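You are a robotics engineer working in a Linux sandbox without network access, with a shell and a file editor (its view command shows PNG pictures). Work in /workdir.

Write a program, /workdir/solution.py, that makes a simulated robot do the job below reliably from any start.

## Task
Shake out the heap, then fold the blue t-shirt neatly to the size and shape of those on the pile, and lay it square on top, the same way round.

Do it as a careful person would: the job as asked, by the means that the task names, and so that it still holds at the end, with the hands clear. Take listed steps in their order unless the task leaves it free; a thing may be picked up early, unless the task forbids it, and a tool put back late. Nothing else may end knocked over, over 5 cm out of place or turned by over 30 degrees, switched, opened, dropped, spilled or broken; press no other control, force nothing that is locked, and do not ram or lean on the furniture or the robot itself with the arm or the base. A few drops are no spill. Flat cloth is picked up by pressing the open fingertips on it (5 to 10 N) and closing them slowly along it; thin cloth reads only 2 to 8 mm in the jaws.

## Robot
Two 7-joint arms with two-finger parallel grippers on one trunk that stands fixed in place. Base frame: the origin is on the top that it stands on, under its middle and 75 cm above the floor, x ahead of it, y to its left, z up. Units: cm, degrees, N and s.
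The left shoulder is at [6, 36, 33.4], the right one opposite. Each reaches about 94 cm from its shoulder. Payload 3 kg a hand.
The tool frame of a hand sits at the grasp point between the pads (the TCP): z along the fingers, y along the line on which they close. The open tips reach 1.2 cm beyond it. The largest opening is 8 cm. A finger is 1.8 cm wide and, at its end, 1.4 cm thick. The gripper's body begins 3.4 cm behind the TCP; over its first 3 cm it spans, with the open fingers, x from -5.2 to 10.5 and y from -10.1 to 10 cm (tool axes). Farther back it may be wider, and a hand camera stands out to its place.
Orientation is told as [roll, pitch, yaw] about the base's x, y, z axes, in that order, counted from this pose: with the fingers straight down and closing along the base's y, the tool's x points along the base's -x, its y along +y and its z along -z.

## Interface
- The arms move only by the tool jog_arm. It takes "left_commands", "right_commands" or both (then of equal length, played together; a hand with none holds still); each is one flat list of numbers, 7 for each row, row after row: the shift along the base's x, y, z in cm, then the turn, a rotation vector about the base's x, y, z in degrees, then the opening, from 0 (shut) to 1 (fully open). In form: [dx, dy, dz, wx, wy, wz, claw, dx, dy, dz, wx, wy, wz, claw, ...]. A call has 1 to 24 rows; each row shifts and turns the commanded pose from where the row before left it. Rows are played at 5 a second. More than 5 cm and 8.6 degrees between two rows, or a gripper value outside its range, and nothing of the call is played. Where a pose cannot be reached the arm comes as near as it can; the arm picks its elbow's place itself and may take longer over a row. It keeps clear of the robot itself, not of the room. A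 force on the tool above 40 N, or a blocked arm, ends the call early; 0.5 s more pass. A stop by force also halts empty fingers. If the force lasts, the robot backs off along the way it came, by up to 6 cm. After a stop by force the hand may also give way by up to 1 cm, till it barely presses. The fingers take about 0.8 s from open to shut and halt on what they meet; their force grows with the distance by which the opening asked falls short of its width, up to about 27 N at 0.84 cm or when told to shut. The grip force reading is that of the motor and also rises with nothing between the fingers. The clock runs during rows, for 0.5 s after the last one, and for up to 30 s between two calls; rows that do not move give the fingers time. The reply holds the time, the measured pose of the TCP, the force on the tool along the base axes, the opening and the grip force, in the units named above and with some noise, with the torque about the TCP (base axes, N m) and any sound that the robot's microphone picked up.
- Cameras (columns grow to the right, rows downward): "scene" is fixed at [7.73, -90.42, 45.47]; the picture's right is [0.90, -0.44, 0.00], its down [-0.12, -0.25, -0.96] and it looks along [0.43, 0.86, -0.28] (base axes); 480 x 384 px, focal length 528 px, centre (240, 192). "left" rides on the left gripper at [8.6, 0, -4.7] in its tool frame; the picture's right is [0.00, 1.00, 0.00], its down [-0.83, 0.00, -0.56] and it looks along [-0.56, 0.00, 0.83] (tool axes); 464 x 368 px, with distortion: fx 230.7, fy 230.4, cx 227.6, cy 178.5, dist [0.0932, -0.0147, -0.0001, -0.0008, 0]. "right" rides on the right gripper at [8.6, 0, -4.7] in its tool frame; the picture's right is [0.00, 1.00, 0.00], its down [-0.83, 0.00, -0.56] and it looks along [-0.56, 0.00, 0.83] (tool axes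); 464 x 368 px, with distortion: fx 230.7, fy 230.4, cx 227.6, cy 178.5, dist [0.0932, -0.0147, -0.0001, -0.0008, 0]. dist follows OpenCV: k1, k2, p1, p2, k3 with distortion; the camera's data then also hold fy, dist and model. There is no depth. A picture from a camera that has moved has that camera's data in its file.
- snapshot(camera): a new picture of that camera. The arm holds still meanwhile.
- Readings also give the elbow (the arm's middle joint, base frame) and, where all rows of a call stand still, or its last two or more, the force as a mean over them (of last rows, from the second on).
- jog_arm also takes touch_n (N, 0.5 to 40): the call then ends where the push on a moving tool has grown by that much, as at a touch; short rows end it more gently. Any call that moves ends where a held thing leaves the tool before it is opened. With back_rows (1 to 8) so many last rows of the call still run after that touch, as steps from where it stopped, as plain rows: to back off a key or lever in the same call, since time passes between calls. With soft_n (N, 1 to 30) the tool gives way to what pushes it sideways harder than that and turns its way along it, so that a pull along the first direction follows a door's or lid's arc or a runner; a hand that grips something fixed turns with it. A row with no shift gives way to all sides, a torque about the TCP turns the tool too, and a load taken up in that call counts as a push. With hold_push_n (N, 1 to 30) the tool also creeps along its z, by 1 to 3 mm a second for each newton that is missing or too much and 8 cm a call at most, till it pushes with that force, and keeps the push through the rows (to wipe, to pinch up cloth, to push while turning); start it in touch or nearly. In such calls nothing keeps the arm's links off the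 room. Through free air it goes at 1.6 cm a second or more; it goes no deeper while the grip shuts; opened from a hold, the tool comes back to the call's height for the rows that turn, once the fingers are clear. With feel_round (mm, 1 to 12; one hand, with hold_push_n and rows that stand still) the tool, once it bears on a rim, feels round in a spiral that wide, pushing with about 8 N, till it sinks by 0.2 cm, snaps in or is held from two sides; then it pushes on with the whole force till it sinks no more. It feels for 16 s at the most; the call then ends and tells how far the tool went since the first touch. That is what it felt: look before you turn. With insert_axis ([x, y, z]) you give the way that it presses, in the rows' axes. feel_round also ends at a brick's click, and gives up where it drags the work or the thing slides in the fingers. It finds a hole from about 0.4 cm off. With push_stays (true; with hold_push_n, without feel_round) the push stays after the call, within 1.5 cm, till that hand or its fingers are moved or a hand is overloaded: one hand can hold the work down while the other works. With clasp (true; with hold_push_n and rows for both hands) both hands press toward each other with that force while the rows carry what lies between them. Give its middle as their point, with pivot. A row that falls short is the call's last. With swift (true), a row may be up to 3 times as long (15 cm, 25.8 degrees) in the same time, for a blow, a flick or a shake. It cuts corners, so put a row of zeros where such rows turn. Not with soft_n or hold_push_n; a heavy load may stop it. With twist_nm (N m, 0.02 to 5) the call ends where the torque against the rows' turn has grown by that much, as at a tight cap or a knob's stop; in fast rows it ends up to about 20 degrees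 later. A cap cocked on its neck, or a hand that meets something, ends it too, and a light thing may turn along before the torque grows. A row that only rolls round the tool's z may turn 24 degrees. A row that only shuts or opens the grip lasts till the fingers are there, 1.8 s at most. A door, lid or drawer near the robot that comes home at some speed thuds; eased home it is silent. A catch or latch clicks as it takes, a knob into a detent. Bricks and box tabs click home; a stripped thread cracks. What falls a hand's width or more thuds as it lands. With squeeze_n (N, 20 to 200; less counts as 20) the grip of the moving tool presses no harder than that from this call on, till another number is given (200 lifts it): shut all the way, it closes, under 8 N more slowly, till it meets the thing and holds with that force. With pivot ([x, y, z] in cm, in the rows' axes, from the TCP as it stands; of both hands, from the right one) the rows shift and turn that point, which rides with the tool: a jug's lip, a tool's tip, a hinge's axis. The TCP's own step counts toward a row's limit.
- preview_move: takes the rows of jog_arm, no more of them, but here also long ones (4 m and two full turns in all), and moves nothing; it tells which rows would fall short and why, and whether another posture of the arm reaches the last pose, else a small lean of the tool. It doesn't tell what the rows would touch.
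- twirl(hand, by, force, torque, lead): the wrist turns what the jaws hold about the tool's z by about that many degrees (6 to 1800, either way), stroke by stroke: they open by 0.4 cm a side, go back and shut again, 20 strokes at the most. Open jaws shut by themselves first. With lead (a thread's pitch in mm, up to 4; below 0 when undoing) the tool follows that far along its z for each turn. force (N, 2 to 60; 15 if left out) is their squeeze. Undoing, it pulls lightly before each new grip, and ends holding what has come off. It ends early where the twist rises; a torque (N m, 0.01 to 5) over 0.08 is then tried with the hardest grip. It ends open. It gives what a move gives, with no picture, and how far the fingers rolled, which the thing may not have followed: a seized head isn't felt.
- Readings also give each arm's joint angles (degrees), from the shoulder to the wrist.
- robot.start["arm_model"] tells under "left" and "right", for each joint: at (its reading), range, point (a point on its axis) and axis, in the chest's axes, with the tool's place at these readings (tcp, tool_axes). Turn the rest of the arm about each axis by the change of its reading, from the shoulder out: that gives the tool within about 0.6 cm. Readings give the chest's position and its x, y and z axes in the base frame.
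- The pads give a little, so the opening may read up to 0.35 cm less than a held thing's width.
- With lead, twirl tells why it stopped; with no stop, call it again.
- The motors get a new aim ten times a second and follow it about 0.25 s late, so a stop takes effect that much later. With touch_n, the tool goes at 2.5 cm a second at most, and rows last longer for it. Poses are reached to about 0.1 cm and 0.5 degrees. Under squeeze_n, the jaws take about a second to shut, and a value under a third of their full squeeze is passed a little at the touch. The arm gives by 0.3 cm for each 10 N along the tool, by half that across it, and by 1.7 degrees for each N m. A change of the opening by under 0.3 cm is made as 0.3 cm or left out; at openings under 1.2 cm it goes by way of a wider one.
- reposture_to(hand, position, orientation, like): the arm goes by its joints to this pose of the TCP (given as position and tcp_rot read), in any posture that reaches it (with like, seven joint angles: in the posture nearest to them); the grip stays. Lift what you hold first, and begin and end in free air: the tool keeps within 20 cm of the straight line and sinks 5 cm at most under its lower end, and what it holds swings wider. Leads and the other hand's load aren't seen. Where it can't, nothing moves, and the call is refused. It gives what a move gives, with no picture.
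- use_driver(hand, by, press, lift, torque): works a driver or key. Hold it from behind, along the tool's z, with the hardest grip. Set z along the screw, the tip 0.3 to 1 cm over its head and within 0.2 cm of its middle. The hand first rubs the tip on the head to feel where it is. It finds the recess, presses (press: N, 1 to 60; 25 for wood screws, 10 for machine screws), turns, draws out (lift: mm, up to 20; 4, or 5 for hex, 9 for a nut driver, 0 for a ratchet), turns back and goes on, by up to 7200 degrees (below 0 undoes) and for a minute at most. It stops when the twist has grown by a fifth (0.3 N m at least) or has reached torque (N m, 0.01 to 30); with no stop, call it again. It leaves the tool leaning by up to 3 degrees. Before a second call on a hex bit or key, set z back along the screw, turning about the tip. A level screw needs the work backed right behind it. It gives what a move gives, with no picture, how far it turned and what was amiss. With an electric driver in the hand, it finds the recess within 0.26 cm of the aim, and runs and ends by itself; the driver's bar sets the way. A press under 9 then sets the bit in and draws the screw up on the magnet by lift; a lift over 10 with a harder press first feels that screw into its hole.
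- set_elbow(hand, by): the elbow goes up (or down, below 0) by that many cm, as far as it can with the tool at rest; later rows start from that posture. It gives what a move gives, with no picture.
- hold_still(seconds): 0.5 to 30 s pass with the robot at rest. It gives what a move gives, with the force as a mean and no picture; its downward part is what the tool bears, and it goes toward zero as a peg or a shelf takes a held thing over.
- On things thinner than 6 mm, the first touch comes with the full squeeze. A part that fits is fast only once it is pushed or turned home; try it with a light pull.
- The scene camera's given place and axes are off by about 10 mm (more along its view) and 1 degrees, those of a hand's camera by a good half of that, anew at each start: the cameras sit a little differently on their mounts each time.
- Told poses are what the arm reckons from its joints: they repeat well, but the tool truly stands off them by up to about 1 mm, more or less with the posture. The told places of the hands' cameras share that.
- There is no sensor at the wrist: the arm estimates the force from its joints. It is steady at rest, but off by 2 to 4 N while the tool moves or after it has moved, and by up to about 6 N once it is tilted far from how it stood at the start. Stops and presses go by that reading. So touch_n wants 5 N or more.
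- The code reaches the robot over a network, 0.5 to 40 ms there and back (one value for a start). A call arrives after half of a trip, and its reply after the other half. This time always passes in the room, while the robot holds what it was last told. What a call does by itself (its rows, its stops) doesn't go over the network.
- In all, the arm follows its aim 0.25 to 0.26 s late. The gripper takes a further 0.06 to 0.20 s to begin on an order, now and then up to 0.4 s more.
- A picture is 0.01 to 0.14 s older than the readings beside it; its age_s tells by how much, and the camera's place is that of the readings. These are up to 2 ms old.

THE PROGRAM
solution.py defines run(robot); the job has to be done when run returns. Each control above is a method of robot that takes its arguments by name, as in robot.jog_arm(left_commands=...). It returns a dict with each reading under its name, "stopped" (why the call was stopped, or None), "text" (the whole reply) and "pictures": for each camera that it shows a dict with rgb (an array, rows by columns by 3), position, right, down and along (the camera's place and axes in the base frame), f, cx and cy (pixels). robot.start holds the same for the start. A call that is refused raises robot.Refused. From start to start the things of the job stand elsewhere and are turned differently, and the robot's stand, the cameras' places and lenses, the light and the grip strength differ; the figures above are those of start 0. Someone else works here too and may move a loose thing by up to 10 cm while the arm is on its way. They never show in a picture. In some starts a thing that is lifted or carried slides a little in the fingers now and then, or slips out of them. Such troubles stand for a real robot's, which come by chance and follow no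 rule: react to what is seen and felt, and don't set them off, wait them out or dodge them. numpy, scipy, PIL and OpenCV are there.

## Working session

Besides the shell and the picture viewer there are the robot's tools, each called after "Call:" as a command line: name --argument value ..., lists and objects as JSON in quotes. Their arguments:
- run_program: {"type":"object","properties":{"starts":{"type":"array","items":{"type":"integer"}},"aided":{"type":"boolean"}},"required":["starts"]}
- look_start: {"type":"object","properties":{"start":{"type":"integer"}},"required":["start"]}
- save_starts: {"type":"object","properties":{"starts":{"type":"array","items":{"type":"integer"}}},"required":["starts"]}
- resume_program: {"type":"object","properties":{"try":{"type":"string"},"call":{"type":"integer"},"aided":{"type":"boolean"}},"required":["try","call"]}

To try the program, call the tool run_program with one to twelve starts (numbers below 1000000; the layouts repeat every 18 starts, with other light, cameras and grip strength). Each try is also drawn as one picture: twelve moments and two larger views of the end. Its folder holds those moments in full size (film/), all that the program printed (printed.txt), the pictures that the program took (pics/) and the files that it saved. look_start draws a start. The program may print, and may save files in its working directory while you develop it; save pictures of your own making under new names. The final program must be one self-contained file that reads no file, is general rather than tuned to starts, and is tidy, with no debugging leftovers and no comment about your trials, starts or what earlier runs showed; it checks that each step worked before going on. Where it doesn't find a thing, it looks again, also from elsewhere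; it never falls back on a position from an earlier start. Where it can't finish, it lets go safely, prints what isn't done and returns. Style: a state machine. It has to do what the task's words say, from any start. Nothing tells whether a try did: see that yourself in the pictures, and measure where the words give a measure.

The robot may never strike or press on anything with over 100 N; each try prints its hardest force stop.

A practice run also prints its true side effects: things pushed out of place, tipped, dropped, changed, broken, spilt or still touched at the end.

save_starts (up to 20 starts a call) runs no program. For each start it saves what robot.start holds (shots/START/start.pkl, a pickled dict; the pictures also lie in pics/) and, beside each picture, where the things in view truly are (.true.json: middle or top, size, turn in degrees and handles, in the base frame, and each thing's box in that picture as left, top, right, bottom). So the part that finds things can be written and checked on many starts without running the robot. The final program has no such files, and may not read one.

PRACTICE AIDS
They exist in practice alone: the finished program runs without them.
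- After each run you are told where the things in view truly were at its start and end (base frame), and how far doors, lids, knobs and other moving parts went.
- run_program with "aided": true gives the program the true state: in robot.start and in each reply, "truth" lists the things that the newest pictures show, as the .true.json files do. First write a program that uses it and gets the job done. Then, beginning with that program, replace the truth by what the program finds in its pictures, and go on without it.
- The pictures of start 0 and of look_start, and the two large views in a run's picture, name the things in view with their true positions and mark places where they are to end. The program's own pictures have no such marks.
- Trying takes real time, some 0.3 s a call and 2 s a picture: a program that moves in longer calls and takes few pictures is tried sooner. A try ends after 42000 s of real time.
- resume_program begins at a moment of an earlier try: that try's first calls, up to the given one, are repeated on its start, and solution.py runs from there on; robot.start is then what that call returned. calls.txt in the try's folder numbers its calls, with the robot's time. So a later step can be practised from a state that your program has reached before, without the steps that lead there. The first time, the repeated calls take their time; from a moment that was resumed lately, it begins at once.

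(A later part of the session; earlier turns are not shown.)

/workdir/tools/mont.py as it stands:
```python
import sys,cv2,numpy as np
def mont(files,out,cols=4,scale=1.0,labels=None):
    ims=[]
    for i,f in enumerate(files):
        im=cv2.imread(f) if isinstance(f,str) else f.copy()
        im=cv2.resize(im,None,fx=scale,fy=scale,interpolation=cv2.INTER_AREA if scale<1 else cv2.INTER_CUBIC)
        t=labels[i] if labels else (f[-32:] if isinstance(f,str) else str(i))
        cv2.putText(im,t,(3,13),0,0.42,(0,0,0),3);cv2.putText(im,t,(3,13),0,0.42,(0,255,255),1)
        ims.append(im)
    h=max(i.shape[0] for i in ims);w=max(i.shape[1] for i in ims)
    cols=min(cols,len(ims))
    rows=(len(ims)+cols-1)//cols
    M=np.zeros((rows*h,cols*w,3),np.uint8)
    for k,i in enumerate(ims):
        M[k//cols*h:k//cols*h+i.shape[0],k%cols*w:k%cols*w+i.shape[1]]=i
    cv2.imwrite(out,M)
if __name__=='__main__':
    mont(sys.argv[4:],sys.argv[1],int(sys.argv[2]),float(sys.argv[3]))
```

View /workdir/view/a.png

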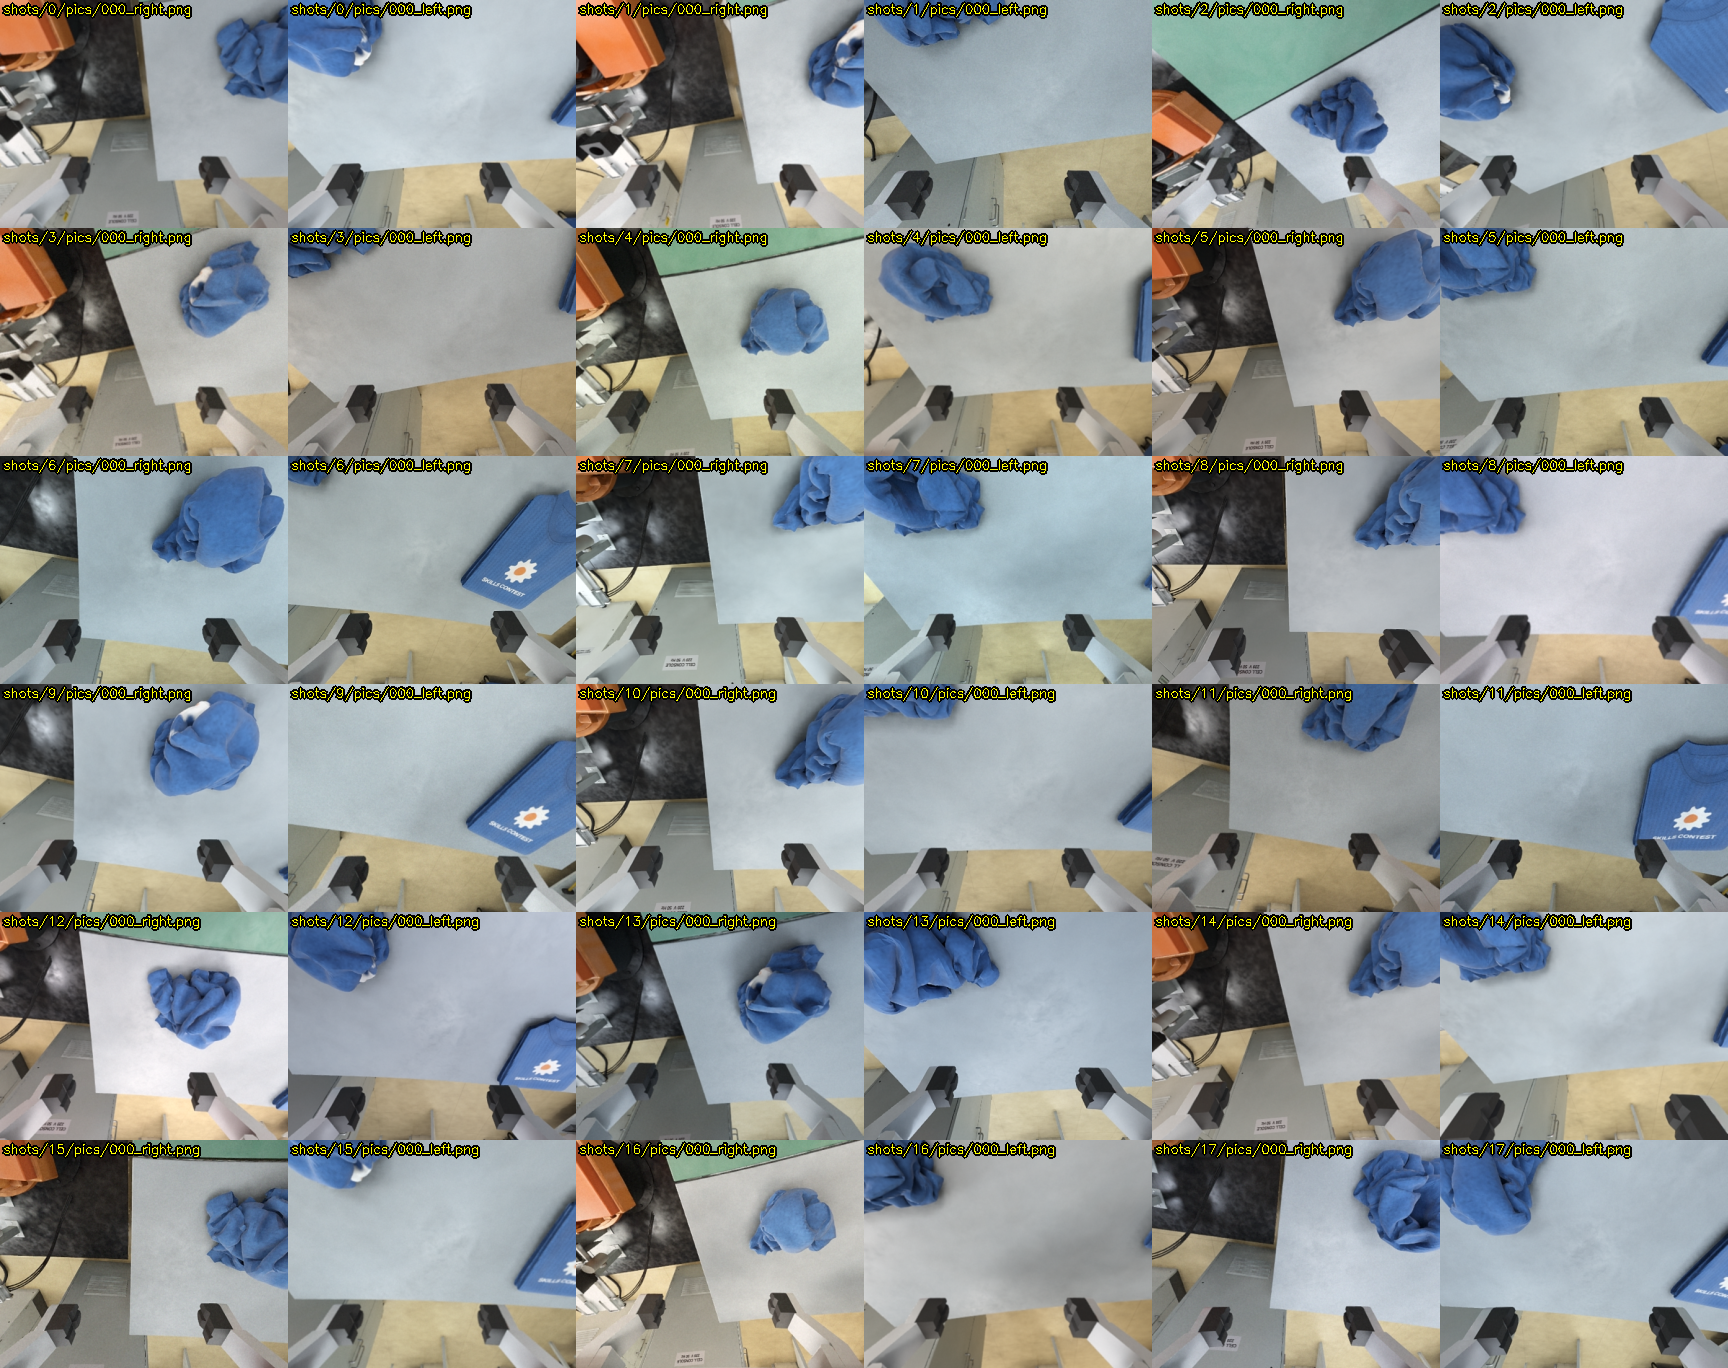

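```bash
cd /workdir && mkdir -p src && cat > src/base.py <<'E'
import math, time, pickle
import numpy as np
import cv2
from scipy.spatial.transform import Rotation as Rot

HANDS = ("left", "right")
R_DOWN = np.diag([-1.0, 1.0, -1.0])

def rpy(r=0, p=0, y=0):
    return Rot.from_euler("xyz", [r, p, y], degrees=True)

class Arms:
    def __init__(self, robot):
        self.robot = robot
        self.last = robot.start
        self.pos = {}; self.rot = {}; self.claw = {}
        self.log = []
        self.sync()
        for h in HANDS:
            self.claw[h] = 0.0 if self.last[h + "_opening"] < 1.5 else min(1.0, self.last[h + "_opening"] / 8)
    def sync(self):
        for h in HANDS:
            self.pos[h] = np.array(self.last[h + "_position"], float)
            self.rot[h] = rpy(*self.last[h + "_tcp_rot"])
    def play(self, rows, **kw):
        n = len(next(iter(rows.values())))
        for i in range(0, n, 24):
            args = {h + "_commands": [float(v) for r in rows[h][i:i + 24] for v in r] for h in rows}
            self.last = self.robot.jog_arm(**args, **kw)
            if self.last["stopped"]:
                print("STOP", self.last["stopped"])
                break
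        self.sync()
        return self.last
    def path(self, legs, step=4.9, turn=8.4, **kw):
        """legs: list of dict hand -> (pos, rot, claw), optional 'n' min rows"""
        hands = [h for h in HANDS if any(h in l for l in legs)]
        rows = {h: [] for h in hands}
        p = {h: self.pos[h].copy() for h in hands}; r = {h: self.rot[h] for h in hands}
        for leg in legs:
            n = leg.get("n", 1); d = {}
            for h in hands:
                tp, tr, tc = leg.get(h, (None, None, None))
                dp = np.zeros(3) if tp is None else np.array(tp, float) - p[h]
                dr = np.zeros(3) if tr is None else (tr * r[h].inv()).as_rotvec(degrees=True)
                d[h] = dp, dr, self.claw[h] if tc is None else tc
                n = max(n, math.ceil(np.linalg.norm(dp) / leg.get("step", step)), math.ceil(np.linalg.norm(dr) / turn))
            for h in hands:
                dp, dr, c = d[h]
                for k in range(n):
                    rows[h].append([*(dp / n), *(dr / n), min(1, max(0, self.claw[h] + (c - self.claw[h]) * (k + 1) / n))])
                p[h] = p[h] + dp; r[h] = Rot.from_rotvec(dr, degrees=True) * r[h]; self.claw[h] = c
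        return self.play(rows, **kw)
    def snap(self, cam, tag=""):
        rep = self.robot.snapshot(camera=cam)
        pic = rep["pictures"][cam]
        self.log.append(dict(tag=tag, cam=cam, pic=pic, truth=rep.get("truth"), read={k: v for k, v in self.last.items() if k not in ("pictures", "text", "arm_model")}))
        return pic
    def dump(self):
        pickle.dump(self.log, open("log.pkl", "wb"))
E
cat > src/e1.py <<'E'
def run(robot):
    a = Arms(robot)
    t=time.time()
    r=a.path([{"left":([38,30,62],rpy(0,20,0),1),"right":([38,-25,62],rpy(0,20,0),1)}])
    print(r["text"], r.keys(), list(r["pictures"].keys()), time.time()-t)
    a.snap("left"); a.snap("right")
    print(a.log[-1]["truth"], time.time()-t)
    print(a.log[-2]["truth"], time.time()-t)
    a.dump()
E
cat src/base.py src/e1.py > solution.py
```

```text
(no output)
```

Call:
run_program --starts '[0,2]' --aided true

```text
start 0: the program ran to its end; ended at 2 s after 3 calls; force stops 0; side effects: none; picture: runs/003_start0/film.png
truly, at the start (base frame, cm): blue t-shirt middle [44.9, -18.4, 3.4], its own corners (two of the hem, then the upper outer ends) [[35.6, -20.3, -0.5], [45.7, -16.4, -0.8], [38.4, -31.9, 0.2], [37.3, -13.3, -0.9]], the middle of its top edge [56.2, -20.3, -0.5], 12% lying open
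truly, at the end (base frame, cm): blue t-shirt middle [44.9, -18.4, 3.4], its own corners (two of the hem, then the upper outer ends) [[35.6, -20.3, -0.5], [45.7, -16.4, -0.8], [38.4, -31.9, 0.2], [37.3, -13.3, -0.9]], the middle of its top edge [56.2, -20.3, -0.5], 12% lying open
time_s: 2.4
left_position: [37.95, 30.07, 61.99]
left_tcp_rot: [-0.3, 19.7, -0.1]
left_force: [-2.9, 0.2, -0.7]
left_torque: [-0.09, -0.18, -0.09]
left_opening: 8.0
left_gripper_force: 0.1
left_joint angles: [21.2, -21.3, -9.4, 95.0, 1.5, 125.2, 13.6]
left_elbow: [2.81, 38.7, 65.8]
right_position: [37.97, -24.98, 61.95]
right_tcp_rot: [-0.1, 19.5, 0.0]
right_force: [-1.4, 0.1, -0.1]
right_torque: [-0.12, -0.11, 0.01]
right_opening: 8.0
right_gripper_force: 0.1
right_joint angles: [-11.4, -20.8, 19.1, 93.3, 10.3, 125.6, 10.0]
right_elbow: [2.72, -32.59, 65.7]
left joints allow a turn about the tool's z of: [330.0, -110.0]
right joints allow a turn about the tool's z of: [230.0, -230.0]
chest position: [-0.0, -0.02, 33.38]
chest axes: [[1.0, 0.0002, 0.0], [-0.0002, 1.0, 0.0], [0.0, 0.0, 1.0]] dict_keys(['stopped', 'text', 'time_s', 'left_position', 'left_tcp_rot', 'left_force', 'left_torque', 'left_opening', 'left_gripper_force', 'left_joint angles', 'left_elbow', 'right_position', 'right_tcp_rot', 'right_force', 'right_torque', 'right_opening', 'right_gripper_force', 'right_joint angles', 'right_elbow', "left joints allow a turn about the tool's z of", "right joints allow a turn about the tool's z of", 'chest position', 'chest axes', 'truth', 'pictures']) [] 1.5496795177459717
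[{'name': 'blue t-shirt', 'centre': [44.9, -18.4, 3.4], 'corners': [[35.0, -12.4, -0.7], [40.1, -33.6, -0.3], [56.5, -24.3, 0.0], [50.3, -10.2, 5.2]], 'top_z': 13.5, 'own_corners': [[35.6, -20.3, -0.5], [45.7, -16.4, -0.8], [38.4, -31.9, 0.2], [37.3, -13.3, -0.9]], 'lies_open': 0.12, 'neck': [56.2, -20.3, -0.5]}] 2.412229299545288
[{'name': 'blue t-shirt', 'centre': [44.9, -18.4, 3.4], 'corners': [[35.0, -12.4, -0.7], [40.1, -33.6, -0.3], [56.5, -24.3, 0.0], [50.3, -10.2, 5.2]], 'top_z': 13.5, 'own_corners': [[35.6, -20.3, -0.5], [45.7, -16.4, -0.8], [38.4, -31.9, 0.2], [37.3, -13.3, -0.9]], 'lies_open': 0.12, 'neck': [56.2, -20.3, -0.5]}] 2.4122769832611084

start 2: the program ran to its end; ended at 3 s after 3 calls; force stops 0; side effects: none; picture: runs/003_start2/film.png
truly, at the start (base frame, cm): blue t-shirt middle [69.5, -29.2, 3.5], its own corners (two of the hem, then the upper outer ends) [[61.9, -34.7, -0.4], [69.5, -27.0, -0.7], [69.1, -44.1, 0.3], [60.5, -27.6, -0.8]], the middle of its top edge [80.6, -26.3, -0.4], 12% lying open
truly, at the end (base frame, cm): blue t-shirt middle [69.5, -29.2, 3.5], its own corners (two of the hem, then the upper outer ends) [[61.9, -34.7, -0.4], [69.5, -27.0, -0.7], [69.1, -44.1, 0.3], [60.5, -27.6, -0.8]], the middle of its top edge [80.6, -26.3, -0.4], 12% lying open
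time_s: 2.9
left_position: [38.03, 29.94, 61.96]
left_tcp_rot: [0.1, 19.9, 0.0]
left_force: [0.6, 0.2, 0.2]
left_torque: [0.01, 0.14, 0.02]
left_opening: 8.0
left_gripper_force: 0.0
left_joint angles: [23.9, -21.2, -11.0, 94.7, 0.9, 125.4, 14.7]
left_elbow: [3.11, 39.02, 65.8]
right_position: [38.04, -24.92, 62.02]
right_tcp_rot: [-0.1, 19.7, -0.1]
right_force: [0.1, 0.0, 1.6]
right_torque: [-0.08, -0.03, -0.09]
right_opening: 8.0
right_gripper_force: 0.1
right_joint angles: [-2.2, -19.6, 12.6, 93.1, 8.9, 125.3, 13.1]
right_elbow: [3.1, -34.09, 65.91]
left joints allow a turn about the tool's z of: [330.0, -110.0]
right joints allow a turn about the tool's z of: [230.0, -230.0]
chest position: [-0.02, 0.0, 33.41]
chest axes: [[1.0, 0.0002, 0.0], [-0.0002, 1.0, 0.0], [0.0, 0.0, 1.0]] dict_keys(['stopped', 'text', 'time_s', 'left_position', 'left_tcp_rot', 'left_force', 'left_torque', 'left_opening', 'left_gripper_force', 'left_joint angles', 'left_elbow', 'right_position', 'right_tcp_rot', 'right_force', 'right_torque', 'right_opening', 'right_gripper_force', 'right_joint angles', 'right_elbow', "left joints allow a turn about the tool's z of", "right joints allow a turn about the tool's z of", 'chest position', 'chest axes', 'truth', 'pictures']) [] 1.7905848026275635
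[{'name': 'blue t-shirt', 'centre': [69.5, -29.2, 3.5], 'corners': [[58.1, -27.7, -0.6], [71.4, -45.0, -0.2], [82.6, -29.8, 0.1], [71.1, -19.4, 5.3]], 'top_z': 13.5, 'own_corners': [[61.9, -34.7, -0.4], [69.5, -27.0, -0.7], [69.1, -44.1, 0.3], [60.5, -27.6, -0.8]], 'lies_open': 0.12, 'neck': [80.6, -26.3, -0.4]}] 2.6945388317108154
[{'name': 'blue t-shirt', 'centre': [69.5, -29.2, 3.5], 'corners': [[58.1, -27.7, -0.6], [71.4, -45.0, -0.2], [82.6, -29.8, 0.1], [71.1, -19.4, 5.3]], 'top_z': 13.5, 'own_corners': [[61.9, -34.7, -0.4], [69.5, -27.0, -0.7], [69.1, -44.1, 0.3], [60.5, -27.6, -0.8]], 'lies_open': 0.12, 'neck': [80.6, -26.3, -0.4]}] 2.6945860385894775
```

```bash
cd /workdir; find runs -type f | head -80
```

```text
runs/003_start0/film/01_0s.png
runs/003_start0/film/03_0s.png
runs/003_start0/film/07_2s.png
runs/003_start0/film/06_2s.png
runs/003_start0/film/09_2s.png
runs/003_start0/film/02_0s.png
runs/003_start0/film/00_0s.png
runs/003_start0/film/04_0s.png
runs/003_start0/film/05_0s.png
runs/003_start0/film/10_2s.png
runs/003_start0/film/11_2s.png
runs/003_start0/film/08_2s.png
runs/003_start0/calls.txt
runs/003_start0/solution.py
runs/003_start0/printed.txt
runs/003_start0/pics/002_left.png
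runs/003_start0/pics/000_scene.png
runs/003_start0/pics/000_left.json
runs/003_start0/pics/003_right.png
runs/003_start0/pics/000_left.png
runs/003_start0/pics/000_scene.json
runs/003_start0/pics/000_right.png
runs/003_start0/pics/002_left.json
runs/003_start0/pics/003_right.json
runs/003_start0/pics/000_right.json
runs/003_start0/log.pkl
runs/003_start0/film.png
runs/003_start2/film/01_0s.png
runs/003_start2/film/03_0s.png
runs/003_start2/film/11_3s.png
runs/003_start2/film/07_3s.png
runs/003_start2/film/10_3s.png
runs/003_start2/film/06_3s.png
runs/003_start2/film/02_0s.png
runs/003_start2/film/09_3s.png
runs/003_start2/film/00_0s.png
runs/003_start2/film/04_0s.png
runs/003_start2/film/08_3s.png
runs/003_start2/film/05_0s.png
runs/003_start2/calls.txt
runs/003_start2/solution.py
runs/003_start2/printed.txt
runs/003_start2/pics/002_left.png
runs/003_start2/pics/000_scene.png
runs/003_start2/pics/000_left.json
runs/003_start2/pics/003_right.png
runs/003_start2/pics/000_left.png
runs/003_start2/pics/000_scene.json
runs/003_start2/pics/000_right.png
runs/003_start2/pics/002_left.json
runs/003_start2/pics/003_right.json
runs/003_start2/pics/000_right.json
runs/003_start2/log.pkl
runs/003_start2/film.png
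runs/002_start1/pics/000_scene.png
runs/002_start1/pics/000_left.json
runs/002_start1/pics/000_left.png
runs/002_start1/pics/000_scene.json
runs/002_start1/pics/000_right.png
runs/002_start1/pics/000_right.json
```

```bash
cd /workdir; python3 tools/mont.py view/a.png 2 1.5 runs/003_start0/pics/003_right.png runs/003_start0/pics/002_left.png runs/003_start2/pics/003_right.png runs/003_start2/pics/002_left.png; cat runs/003_start0/calls.txt; df -h /workdir
```

```text
1 2.4 s jog_arm
2 2.4 s snapshot
3 2.5 s snapshot
Filesystem      Size  Used Avail Use% Mounted on
/dev/vda        252G  1.4G   80G   2% /
```

View /workdir/view/a.png

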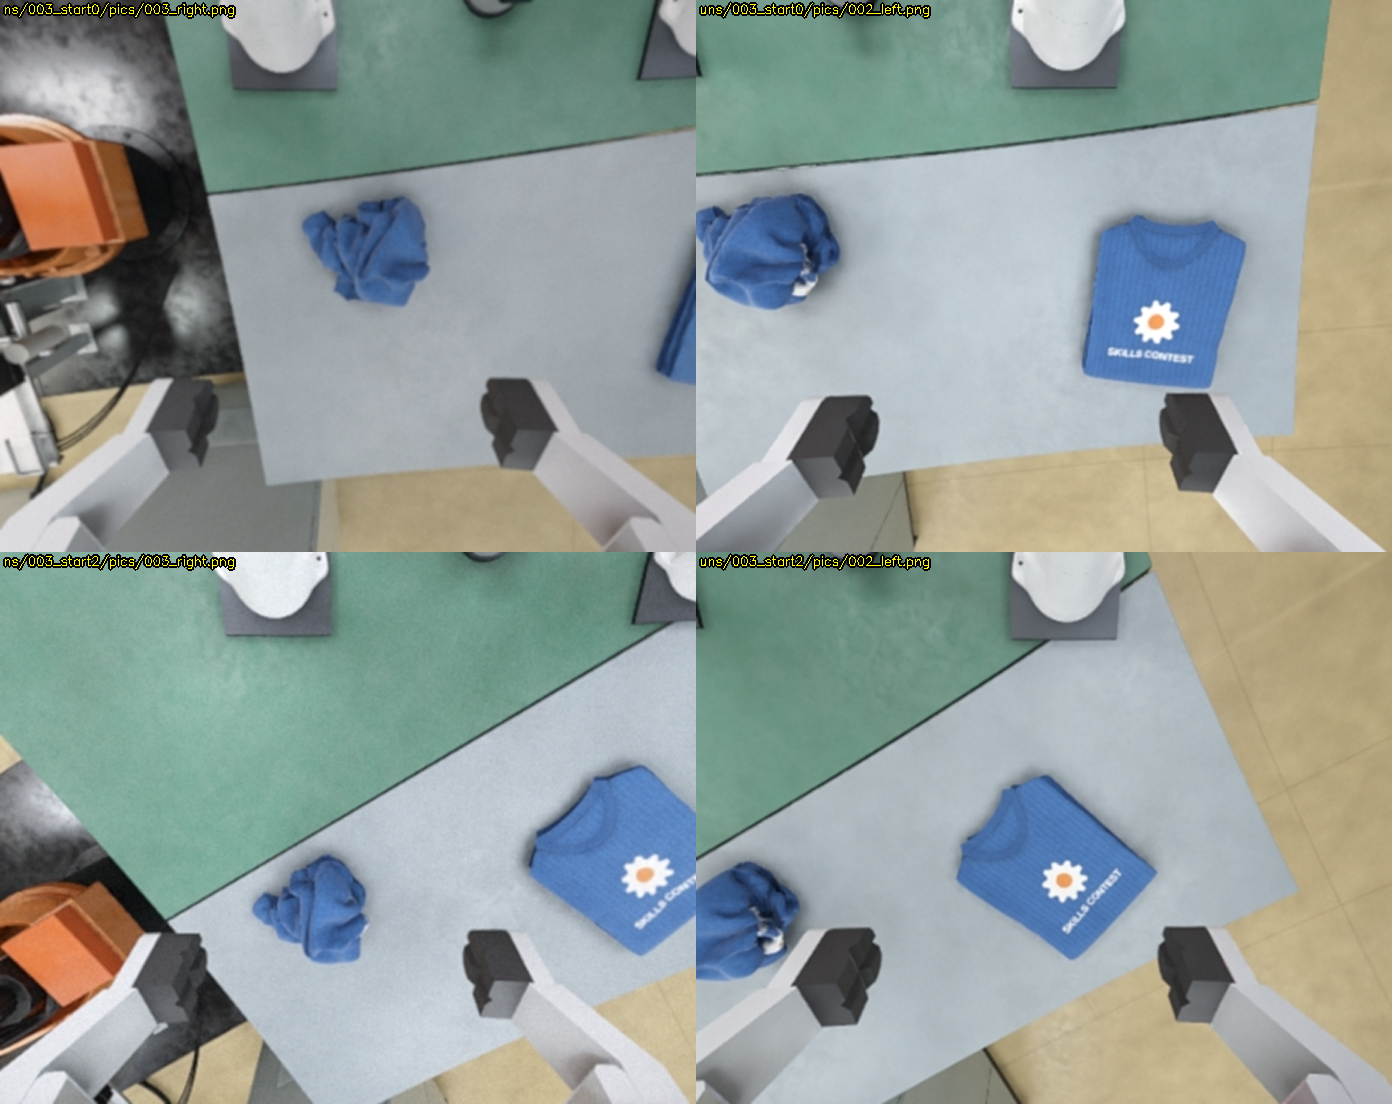

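View /workdir/runs/003_start0/film.png

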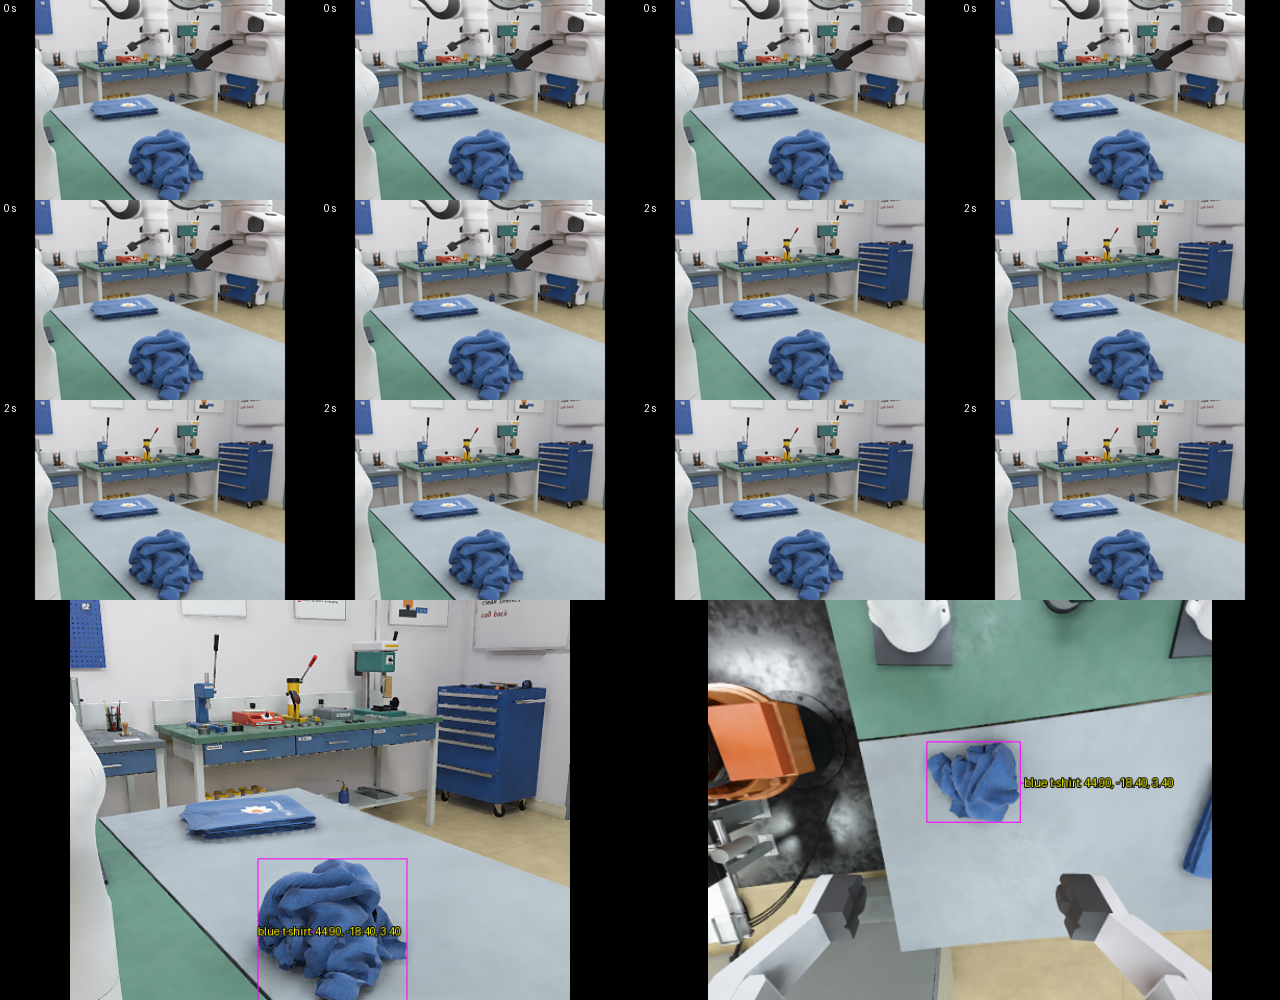

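```bash
cd /workdir && cat >> src/base.py <<'E'

def project(pic, pts):
    d = np.asarray(pts, float) - np.asarray(pic["position"])
    z = d @ np.asarray(pic["along"])
    zs = np.maximum(z, 1e-3)
    x = d @ np.asarray(pic["right"]) / zs; y = d @ np.asarray(pic["down"]) / zs
    r2 = x * x + y * y
    if pic.get("dist") is not None:
        k1, k2, p1, p2, k3 = pic["dist"]
        rr = np.minimum(r2, 3.0)
        s = 1 + k1 * rr + k2 * rr ** 2 + k3 * rr ** 3
        x, y = x * s + 2 * p1 * x * y + p2 * (rr + 2 * x * x), y * s + p1 * (rr + 2 * y * y) + 2 * p2 * x * y
    ok = (z > 1) & (r2 < 3)
    return np.stack([pic["f"] * x + pic["cx"], pic.get("fy", pic["f"]) * y + pic["cy"]], -1), ok

X0, X1, Y0, Y1 = 0, 115, -85, 95
def ortho(pic, z=0.0, res=0.25):
    X, Y = np.meshgrid(np.arange(X0, X1, res), np.arange(Y0, Y1, res), indexing="ij")
    uv, ok = project(pic, np.stack([X, Y, np.full_like(X, z)], -1))
    h, w = pic["rgb"].shape[:2]
    ok &= (uv[..., 0] >= 0) & (uv[..., 0] <= w - 1) & (uv[..., 1] >= 0) & (uv[..., 1] <= h - 1)
    im = cv2.remap(pic["rgb"], uv[..., 0].astype(np.float32), uv[..., 1].astype(np.float32), cv2.INTER_CUBIC)
    im[~ok] = 0
    return im, ok, uv
E
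cat > src/e1.py <<'E'
def run(robot):
    a = Arms(robot)
    r=a.path([{"left":([55,30,62],rpy(0,15,0),1),"right":([55,-25,62],rpy(0,15,0),1)}])
    a.snap("left"); a.snap("right")
    a.dump()
E
cat src/base.py src/e1.py > solution.py
```

```text
(no output)
```

Call:
run_program --starts '[0,1,2,3,4,5,6,7,8]' --aided true

```text
start 0: the program ran to its end; ended at 2 s after 3 calls; force stops 0; side effects: none; picture: runs/004_start0/film.png
truly, at the start (base frame, cm): blue t-shirt middle [44.9, -18.4, 3.4], its own corners (two of the hem, then the upper outer ends) [[35.6, -20.3, -0.5], [45.7, -16.4, -0.8], [38.4, -31.9, 0.2], [37.3, -13.3, -0.9]], the middle of its top edge [56.2, -20.3, -0.5], 12% lying open
truly, at the end (base frame, cm): blue t-shirt middle [44.9, -18.4, 3.4], its own corners (two of the hem, then the upper outer ends) [[35.6, -20.3, -0.5], [45.7, -16.4, -0.8], [38.4, -31.9, 0.2], [37.3, -13.3, -0.9]], the middle of its top edge [56.2, -20.3, -0.5], 12% lying open

start 1: the program ran to its end; ended at 3 s after 3 calls; force stops 0; side effects: none; picture: runs/004_start1/film.png
truly, at the start (base frame, cm): blue t-shirt middle [49.2, -16.3, 4.1], its own corners (two of the hem, then the upper outer ends) [[58.2, -13.4, 0.2], [48.6, -18.4, -0.1], [54.1, -2.2, 0.9], [57.3, -20.6, -0.2]], the middle of its top edge [37.8, -15.7, 0.2], 12% lying open
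truly, at the end (base frame, cm): blue t-shirt middle [49.2, -16.3, 4.1], its own corners (two of the hem, then the upper outer ends) [[58.2, -13.4, 0.2], [48.6, -18.4, -0.1], [54.1, -2.2, 0.9], [57.3, -20.6, -0.2]], the middle of its top edge [37.8, -15.7, 0.2], 12% lying open

start 2: the program ran to its end; ended at 2 s after 3 calls; force stops 0; side effects: none; picture: runs/004_start2/film.png
truly, at the start (base frame, cm): blue t-shirt middle [69.5, -29.2, 3.5], its own corners (two of the hem, then the upper outer ends) [[61.9, -34.7, -0.4], [69.5, -27.0, -0.7], [69.1, -44.1, 0.3], [60.5, -27.6, -0.8]], the middle of its top edge [80.6, -26.3, -0.4], 12% lying open
truly, at the end (base frame, cm): blue t-shirt middle [69.5, -29.2, 3.5], its own corners (two of the hem, then the upper outer ends) [[61.9, -34.7, -0.4], [69.5, -27.0, -0.7], [69.1, -44.1, 0.3], [60.5, -27.6, -0.8]], the middle of its top edge [80.6, -26.3, -0.4], 12% lying open

start 3: the program ran to its end; ended at 2 s after 3 calls; force stops 0; side effects: none; picture: runs/004_start3/film.png
truly, at the start (base frame, cm): blue t-shirt middle [53.1, -15.0, 3.7], its own corners (two of the hem, then the upper outer ends) [[62.0, -11.9, -0.2], [52.5, -17.1, -0.5], [57.7, -0.8, 0.5], [61.3, -19.1, -0.6]], the middle of its top edge [41.7, -14.6, -0.2], 12% lying open
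truly, at the end (base frame, cm): blue t-shirt middle [53.1, -15.0, 3.7], its own corners (two of the hem, then the upper outer ends) [[62.0, -11.9, -0.2], [52.5, -17.1, -0.5], [57.7, -0.8, 0.5], [61.3, -19.1, -0.6]], the middle of its top edge [41.7, -14.6, -0.2], 12% lying open

start 4: the program ran to its end; ended at 2 s after 3 calls; force stops 0; side effects: none; picture: runs/004_start4/film.png
truly, at the start (base frame, cm): blue t-shirt middle [50.7, -16.8, 5.1], its own corners (two of the hem, then the upper outer ends) [[59.6, -19.4, -0.1], [56.8, -18.0, -0.1], [58.7, -10.6, 2.3], [57.8, -11.5, -0.1]], the middle of its top edge [47.7, -16.3, 8.5], 10% lying open
truly, at the end (base frame, cm): blue t-shirt middle [50.7, -16.8, 5.1], its own corners (two of the hem, then the upper outer ends) [[59.6, -19.4, -0.1], [56.8, -18.0, -0.1], [58.7, -10.6, 2.3], [57.8, -11.5, -0.1]], the middle of its top edge [47.7, -16.3, 8.5], 10% lying open

start 5: the program ran to its end; ended at 3 s after 3 calls; force stops 0; side effects: none; picture: runs/004_start5/film.png
truly, at the start (base frame, cm): blue t-shirt middle [49.3, -17.3, 5.2], its own corners (two of the hem, then the upper outer ends) [[58.1, -20.0, 0.0], [55.3, -18.6, 0.0], [57.4, -11.2, 2.4], [56.4, -12.1, -0.1]], the middle of its top edge [46.3, -16.7, 8.6], 10% lying open
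truly, at the end (base frame, cm): blue t-shirt middle [49.3, -17.3, 5.2], its own corners (two of the hem, then the upper outer ends) [[58.1, -20.0, 0.0], [55.3, -18.6, 0.0], [57.4, -11.2, 2.4], [56.4, -12.1, -0.1]], the middle of its top edge [46.3, -16.7, 8.6], 10% lying open

start 6: the program ran to its end; ended at 3 s after 3 calls; force stops 0; side effects: none; picture: runs/004_start6/film.png
truly, at the start (base frame, cm): blue t-shirt middle [41.2, -31.9, 4.4], its own corners (two of the hem, then the upper outer ends) [[48.5, -37.5, -0.8], [46.4, -35.2, -0.8], [50.9, -29.0, 1.6], [49.7, -29.5, -0.8]], the middle of its top edge [38.5, -30.3, 7.8], 10% lying open
truly, at the end (base frame, cm): blue t-shirt middle [41.2, -31.9, 4.4], its own corners (two of the hem, then the upper outer ends) [[48.5, -37.5, -0.8], [46.4, -35.2, -0.8], [50.9, -29.0, 1.6], [49.7, -29.5, -0.8]], the middle of its top edge [38.5, -30.3, 7.8], 10% lying open

start 7: the program ran to its end; ended at 3 s after 3 calls; force stops 0; side effects: none; picture: runs/004_start7/film.png
truly, at the start (base frame, cm): blue t-shirt middle [49.0, -18.4, 4.4], its own corners (two of the hem, then the upper outer ends) [[57.6, -21.6, -0.8], [54.9, -20.0, -0.8], [57.3, -12.8, 1.6], [56.3, -13.6, -0.8]], the middle of its top edge [45.9, -17.7, 7.8], 10% lying open
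truly, at the end (base frame, cm): blue t-shirt middle [49.0, -18.4, 4.4], its own corners (two of the hem, then the upper outer ends) [[57.6, -21.6, -0.8], [54.9, -20.0, -0.8], [57.3, -12.8, 1.6], [56.3, -13.6, -0.8]], the middle of its top edge [45.9, -17.7, 7.8], 10% lying open

start 8: the program ran to its end; ended at 3 s after 3 calls; force stops 0; side effects: none; picture: runs/004_start8/film.png
truly, at the start (base frame, cm): blue t-shirt middle [44.4, -24.8, 4.9], its own corners (two of the hem, then the upper outer ends) [[52.6, -28.8, -0.3], [50.1, -26.9, -0.3], [53.2, -19.9, 2.1], [52.1, -20.7, -0.3]], the middle of its top edge [41.4, -23.8, 8.3], 10% lying open
truly, at the end (base frame, cm): blue t-shirt middle [44.4, -24.8, 4.9], its own corners (two of the hem, then the upper outer ends) [[52.6, -28.8, -0.3], [50.1, -26.9, -0.3], [53.2, -19.9, 2.1], [52.1, -20.7, -0.3]], the middle of its top edge [41.4, -23.8, 8.3], 10% lying open
```

Call:
run_program --starts '[9,10,11,12,13,14,15,16,17]' --aided true

```text
start 9: the program ran to its end; ended at 3 s after 3 calls; force stops 0; side effects: none; picture: runs/005_start9/film.png
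truly, at the start (base frame, cm): blue t-shirt middle [36.6, -38.3, 4.2], its own corners (two of the hem, then the upper outer ends) [[45.9, -39.9, 0.3], [35.0, -39.9, 0.0], [47.6, -28.2, 1.0], [41.8, -45.9, 0.0]], the middle of its top edge [26.8, -32.4, 0.3], 12% lying open
truly, at the end (base frame, cm): blue t-shirt middle [36.6, -38.3, 4.2], its own corners (two of the hem, then the upper outer ends) [[45.9, -39.9, 0.3], [35.0, -39.9, 0.0], [47.6, -28.2, 1.0], [41.8, -45.9, 0.0]], the middle of its top edge [26.8, -32.4, 0.3], 12% lying open

start 10: the program ran to its end; ended at 3 s after 3 calls; force stops 0; side effects: none; picture: runs/005_start10/film.png
truly, at the start (base frame, cm): blue t-shirt middle [46.4, -23.6, 5.3], its own corners (two of the hem, then the upper outer ends) [[54.8, -27.4, 0.1], [52.2, -25.6, 0.1], [55.1, -18.6, 2.5], [54.0, -19.3, 0.0]], the middle of its top edge [43.4, -22.7, 8.7], 10% lying open
truly, at the end (base frame, cm): blue t-shirt middle [46.4, -23.6, 5.3], its own corners (two of the hem, then the upper outer ends) [[54.8, -27.4, 0.1], [52.2, -25.6, 0.1], [55.1, -18.6, 2.5], [54.0, -19.3, 0.0]], the middle of its top edge [43.4, -22.7, 8.7], 10% lying open

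start 11: the program ran to its end; ended at 4 s after 3 calls; force stops 0; side effects: none; picture: runs/005_start11/film.png
truly, at the start (base frame, cm): blue t-shirt middle [36.4, -35.2, 5.1], its own corners (two of the hem, then the upper outer ends) [[43.4, -41.2, -0.1], [41.4, -38.8, -0.1], [46.2, -32.8, 2.3], [45.0, -33.3, -0.2]], the middle of its top edge [33.8, -33.5, 8.4], 10% lying open; folded blue t-shirt middle [77.2, 23.0, 2.6], turned 94.0 degrees
truly, at the end (base frame, cm): blue t-shirt middle [36.4, -35.2, 5.1], its own corners (two of the hem, then the upper outer ends) [[43.4, -41.2, -0.1], [41.4, -38.8, -0.1], [46.2, -32.8, 2.3], [45.0, -33.3, -0.2]], the middle of its top edge [33.8, -33.5, 8.4], 10% lying open

start 12: the program ran to its end; ended at 3 s after 3 calls; force stops 0; side effects: none; picture: runs/005_start12/film.png
truly, at the start (base frame, cm): blue t-shirt middle [41.3, -27.6, 3.9], its own corners (two of the hem, then the upper outer ends) [[31.9, -27.3, 0.0], [42.6, -25.9, -0.3], [31.8, -39.2, 0.7], [35.2, -20.8, -0.4]], the middle of its top edge [51.8, -32.1, 0.0], 12% lying open
truly, at the end (base frame, cm): blue t-shirt middle [41.3, -27.6, 3.9], its own corners (two of the hem, then the upper outer ends) [[31.9, -27.3, 0.0], [42.6, -25.9, -0.3], [31.8, -39.2, 0.7], [35.2, -20.8, -0.4]], the middle of its top edge [51.8, -32.1, 0.0], 12% lying open

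start 13: the program ran to its end; ended at 3 s after 3 calls; force stops 0; side effects: none; picture: runs/005_start13/film.png
truly, at the start (base frame, cm): blue t-shirt middle [50.8, -18.2, 3.4], its own corners (two of the hem, then the upper outer ends) [[60.0, -16.0, -0.5], [50.0, -20.3, -0.8], [56.8, -4.5, 0.2], [58.5, -23.1, -0.9]], the middle of its top edge [39.5, -16.7, -0.5], 12% lying open
truly, at the end (base frame, cm): blue t-shirt middle [50.8, -18.2, 3.4], its own corners (two of the hem, then the upper outer ends) [[60.0, -16.0, -0.5], [50.0, -20.3, -0.8], [56.8, -4.5, 0.2], [58.5, -23.1, -0.9]], the middle of its top edge [39.5, -16.7, -0.5], 12% lying open

start 14: the program ran to its end; ended at 2 s after 3 calls; force stops 0; side effects: none; picture: runs/005_start14/film.png
truly, at the start (base frame, cm): blue t-shirt middle [51.2, -16.8, 5.2], its own corners (two of the hem, then the upper outer ends) [[60.0, -19.2, 0.0], [57.2, -17.9, 0.0], [59.0, -10.4, 2.4], [58.1, -11.4, 0.0]], the middle of its top edge [48.1, -16.3, 8.6], 10% lying open
truly, at the end (base frame, cm): blue t-shirt middle [51.2, -16.8, 5.2], its own corners (two of the hem, then the upper outer ends) [[60.0, -19.2, 0.0], [57.2, -17.9, 0.0], [59.0, -10.4, 2.4], [58.1, -11.4, 0.0]], the middle of its top edge [48.1, -16.3, 8.6], 10% lying open

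start 15: the program ran to its end; ended at 3 s after 3 calls; force stops 0; side effects: none; picture: runs/005_start15/film.png
truly, at the start (base frame, cm): blue t-shirt middle [43.8, -24.6, 3.8], its own corners (two of the hem, then the upper outer ends) [[34.3, -25.0, -0.1], [45.0, -22.7, -0.4], [35.2, -36.8, 0.6], [37.1, -18.3, -0.4]], the middle of its top edge [54.6, -28.3, -0.1], 12% lying open
truly, at the end (base frame, cm): blue t-shirt middle [43.8, -24.6, 3.8], its own corners (two of the hem, then the upper outer ends) [[34.3, -25.0, -0.1], [45.0, -22.7, -0.4], [35.2, -36.8, 0.6], [37.1, -18.3, -0.4]], the middle of its top edge [54.6, -28.3, -0.1], 12% lying open

start 16: the program ran to its end; ended at 2 s after 3 calls; force stops 0; side effects: none; picture: runs/005_start16/film.png
truly, at the start (base frame, cm): blue t-shirt middle [48.9, -17.1, 4.4], its own corners (two of the hem, then the upper outer ends) [[57.8, -19.5, -0.8], [55.0, -18.1, -0.8], [56.7, -10.7, 1.6], [55.8, -11.6, -0.8]], the middle of its top edge [45.8, -16.6, 7.8], 10% lying open
truly, at the end (base frame, cm): blue t-shirt middle [48.9, -17.1, 4.4], its own corners (two of the hem, then the upper outer ends) [[57.8, -19.5, -0.8], [55.0, -18.1, -0.8], [56.7, -10.7, 1.6], [55.8, -11.6, -0.8]], the middle of its top edge [45.8, -16.6, 7.8], 10% lying open

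start 17: the program ran to its end; ended at 2 s after 3 calls; force stops 0; side effects: none; picture: runs/005_start17/film.png
truly, at the start (base frame, cm): blue t-shirt middle [51.0, -20.7, 5.1], its own corners (two of the hem, then the upper outer ends) [[43.5, -15.4, -0.1], [45.7, -17.6, -0.1], [41.5, -24.1, 2.3], [42.7, -23.5, -0.1]], the middle of its top edge [53.8, -22.1, 8.5], 10% lying open
truly, at the end (base frame, cm): blue t-shirt middle [51.0, -20.7, 5.1], its own corners (two of the hem, then the upper outer ends) [[43.5, -15.4, -0.1], [45.7, -17.6, -0.1], [41.5, -24.1, 2.3], [42.7, -23.5, -0.1]], the middle of its top edge [53.8, -22.1, 8.5], 10% lying open
```

```bash
cd /workdir; cat > tools/t1.py <<'E'
import sys,glob; sys.path[:0]=['src','tools']
from base import *
from mont import mont
ims=[];lab=[]
for i in range(18):
    d=sorted(glob.glob(f'runs/00[45]_start{i}'))[-1]
    L=pickle.load(open(d+'/log.pkl','rb'))
    o=[ortho(l['pic'],-0.5,0.4) for l in L]
    X,Y=np.meshgrid(np.arange(X0,X1,.4),np.arange(Y0,Y1,.4),indexing='ij')
    im=np.where((Y>3)[...,None],o[0][0],o[1][0])[...,::-1].copy()
    for x in range(0,120,20): cv2.line(im,(0,int((x-X0)/.4)),(999,int((x-X0)/.4)),(0,0,0))
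    for y in range(-80,100,20): cv2.line(im,(int((y-Y0)/.4),0),(int((y-Y0)/.4),999),(0,0,255*(y==0)))
    ims.append(im);lab.append(str(i))
    print(i,[t for l in L for t in l['truth'] if 'fold' in t['name']][:1], L[0]['read']['left_position'])
mont(ims,'view/a.png',4,1,lab)
E
python3 tools/t1.py
```

```text
0 [] [54.96, 30.1, 62.0]
1 [] [54.99, 29.86, 61.97]
2 [] [54.93, 30.09, 62.01]
3 [] [54.96, 30.0, 61.99]
4 [] [54.99, 30.0, 62.0]
5 [] [55.05, 29.94, 61.98]
6 [] [54.98, 29.91, 61.94]
7 [] [54.93, 29.91, 61.99]
8 [] [54.94, 30.02, 62.0]
9 [] [54.96, 30.02, 61.99]
10 [] [55.03, 29.93, 61.91]
11 [] [55.09, 30.01, 62.01]
12 [] [55.05, 29.84, 61.94]
13 [] [54.94, 30.01, 62.05]
14 [] [54.93, 30.01, 62.02]
15 [] [54.93, 30.04, 62.05]
16 [] [54.93, 30.04, 62.05]
17 [] [54.98, 30.04, 62.08]
```

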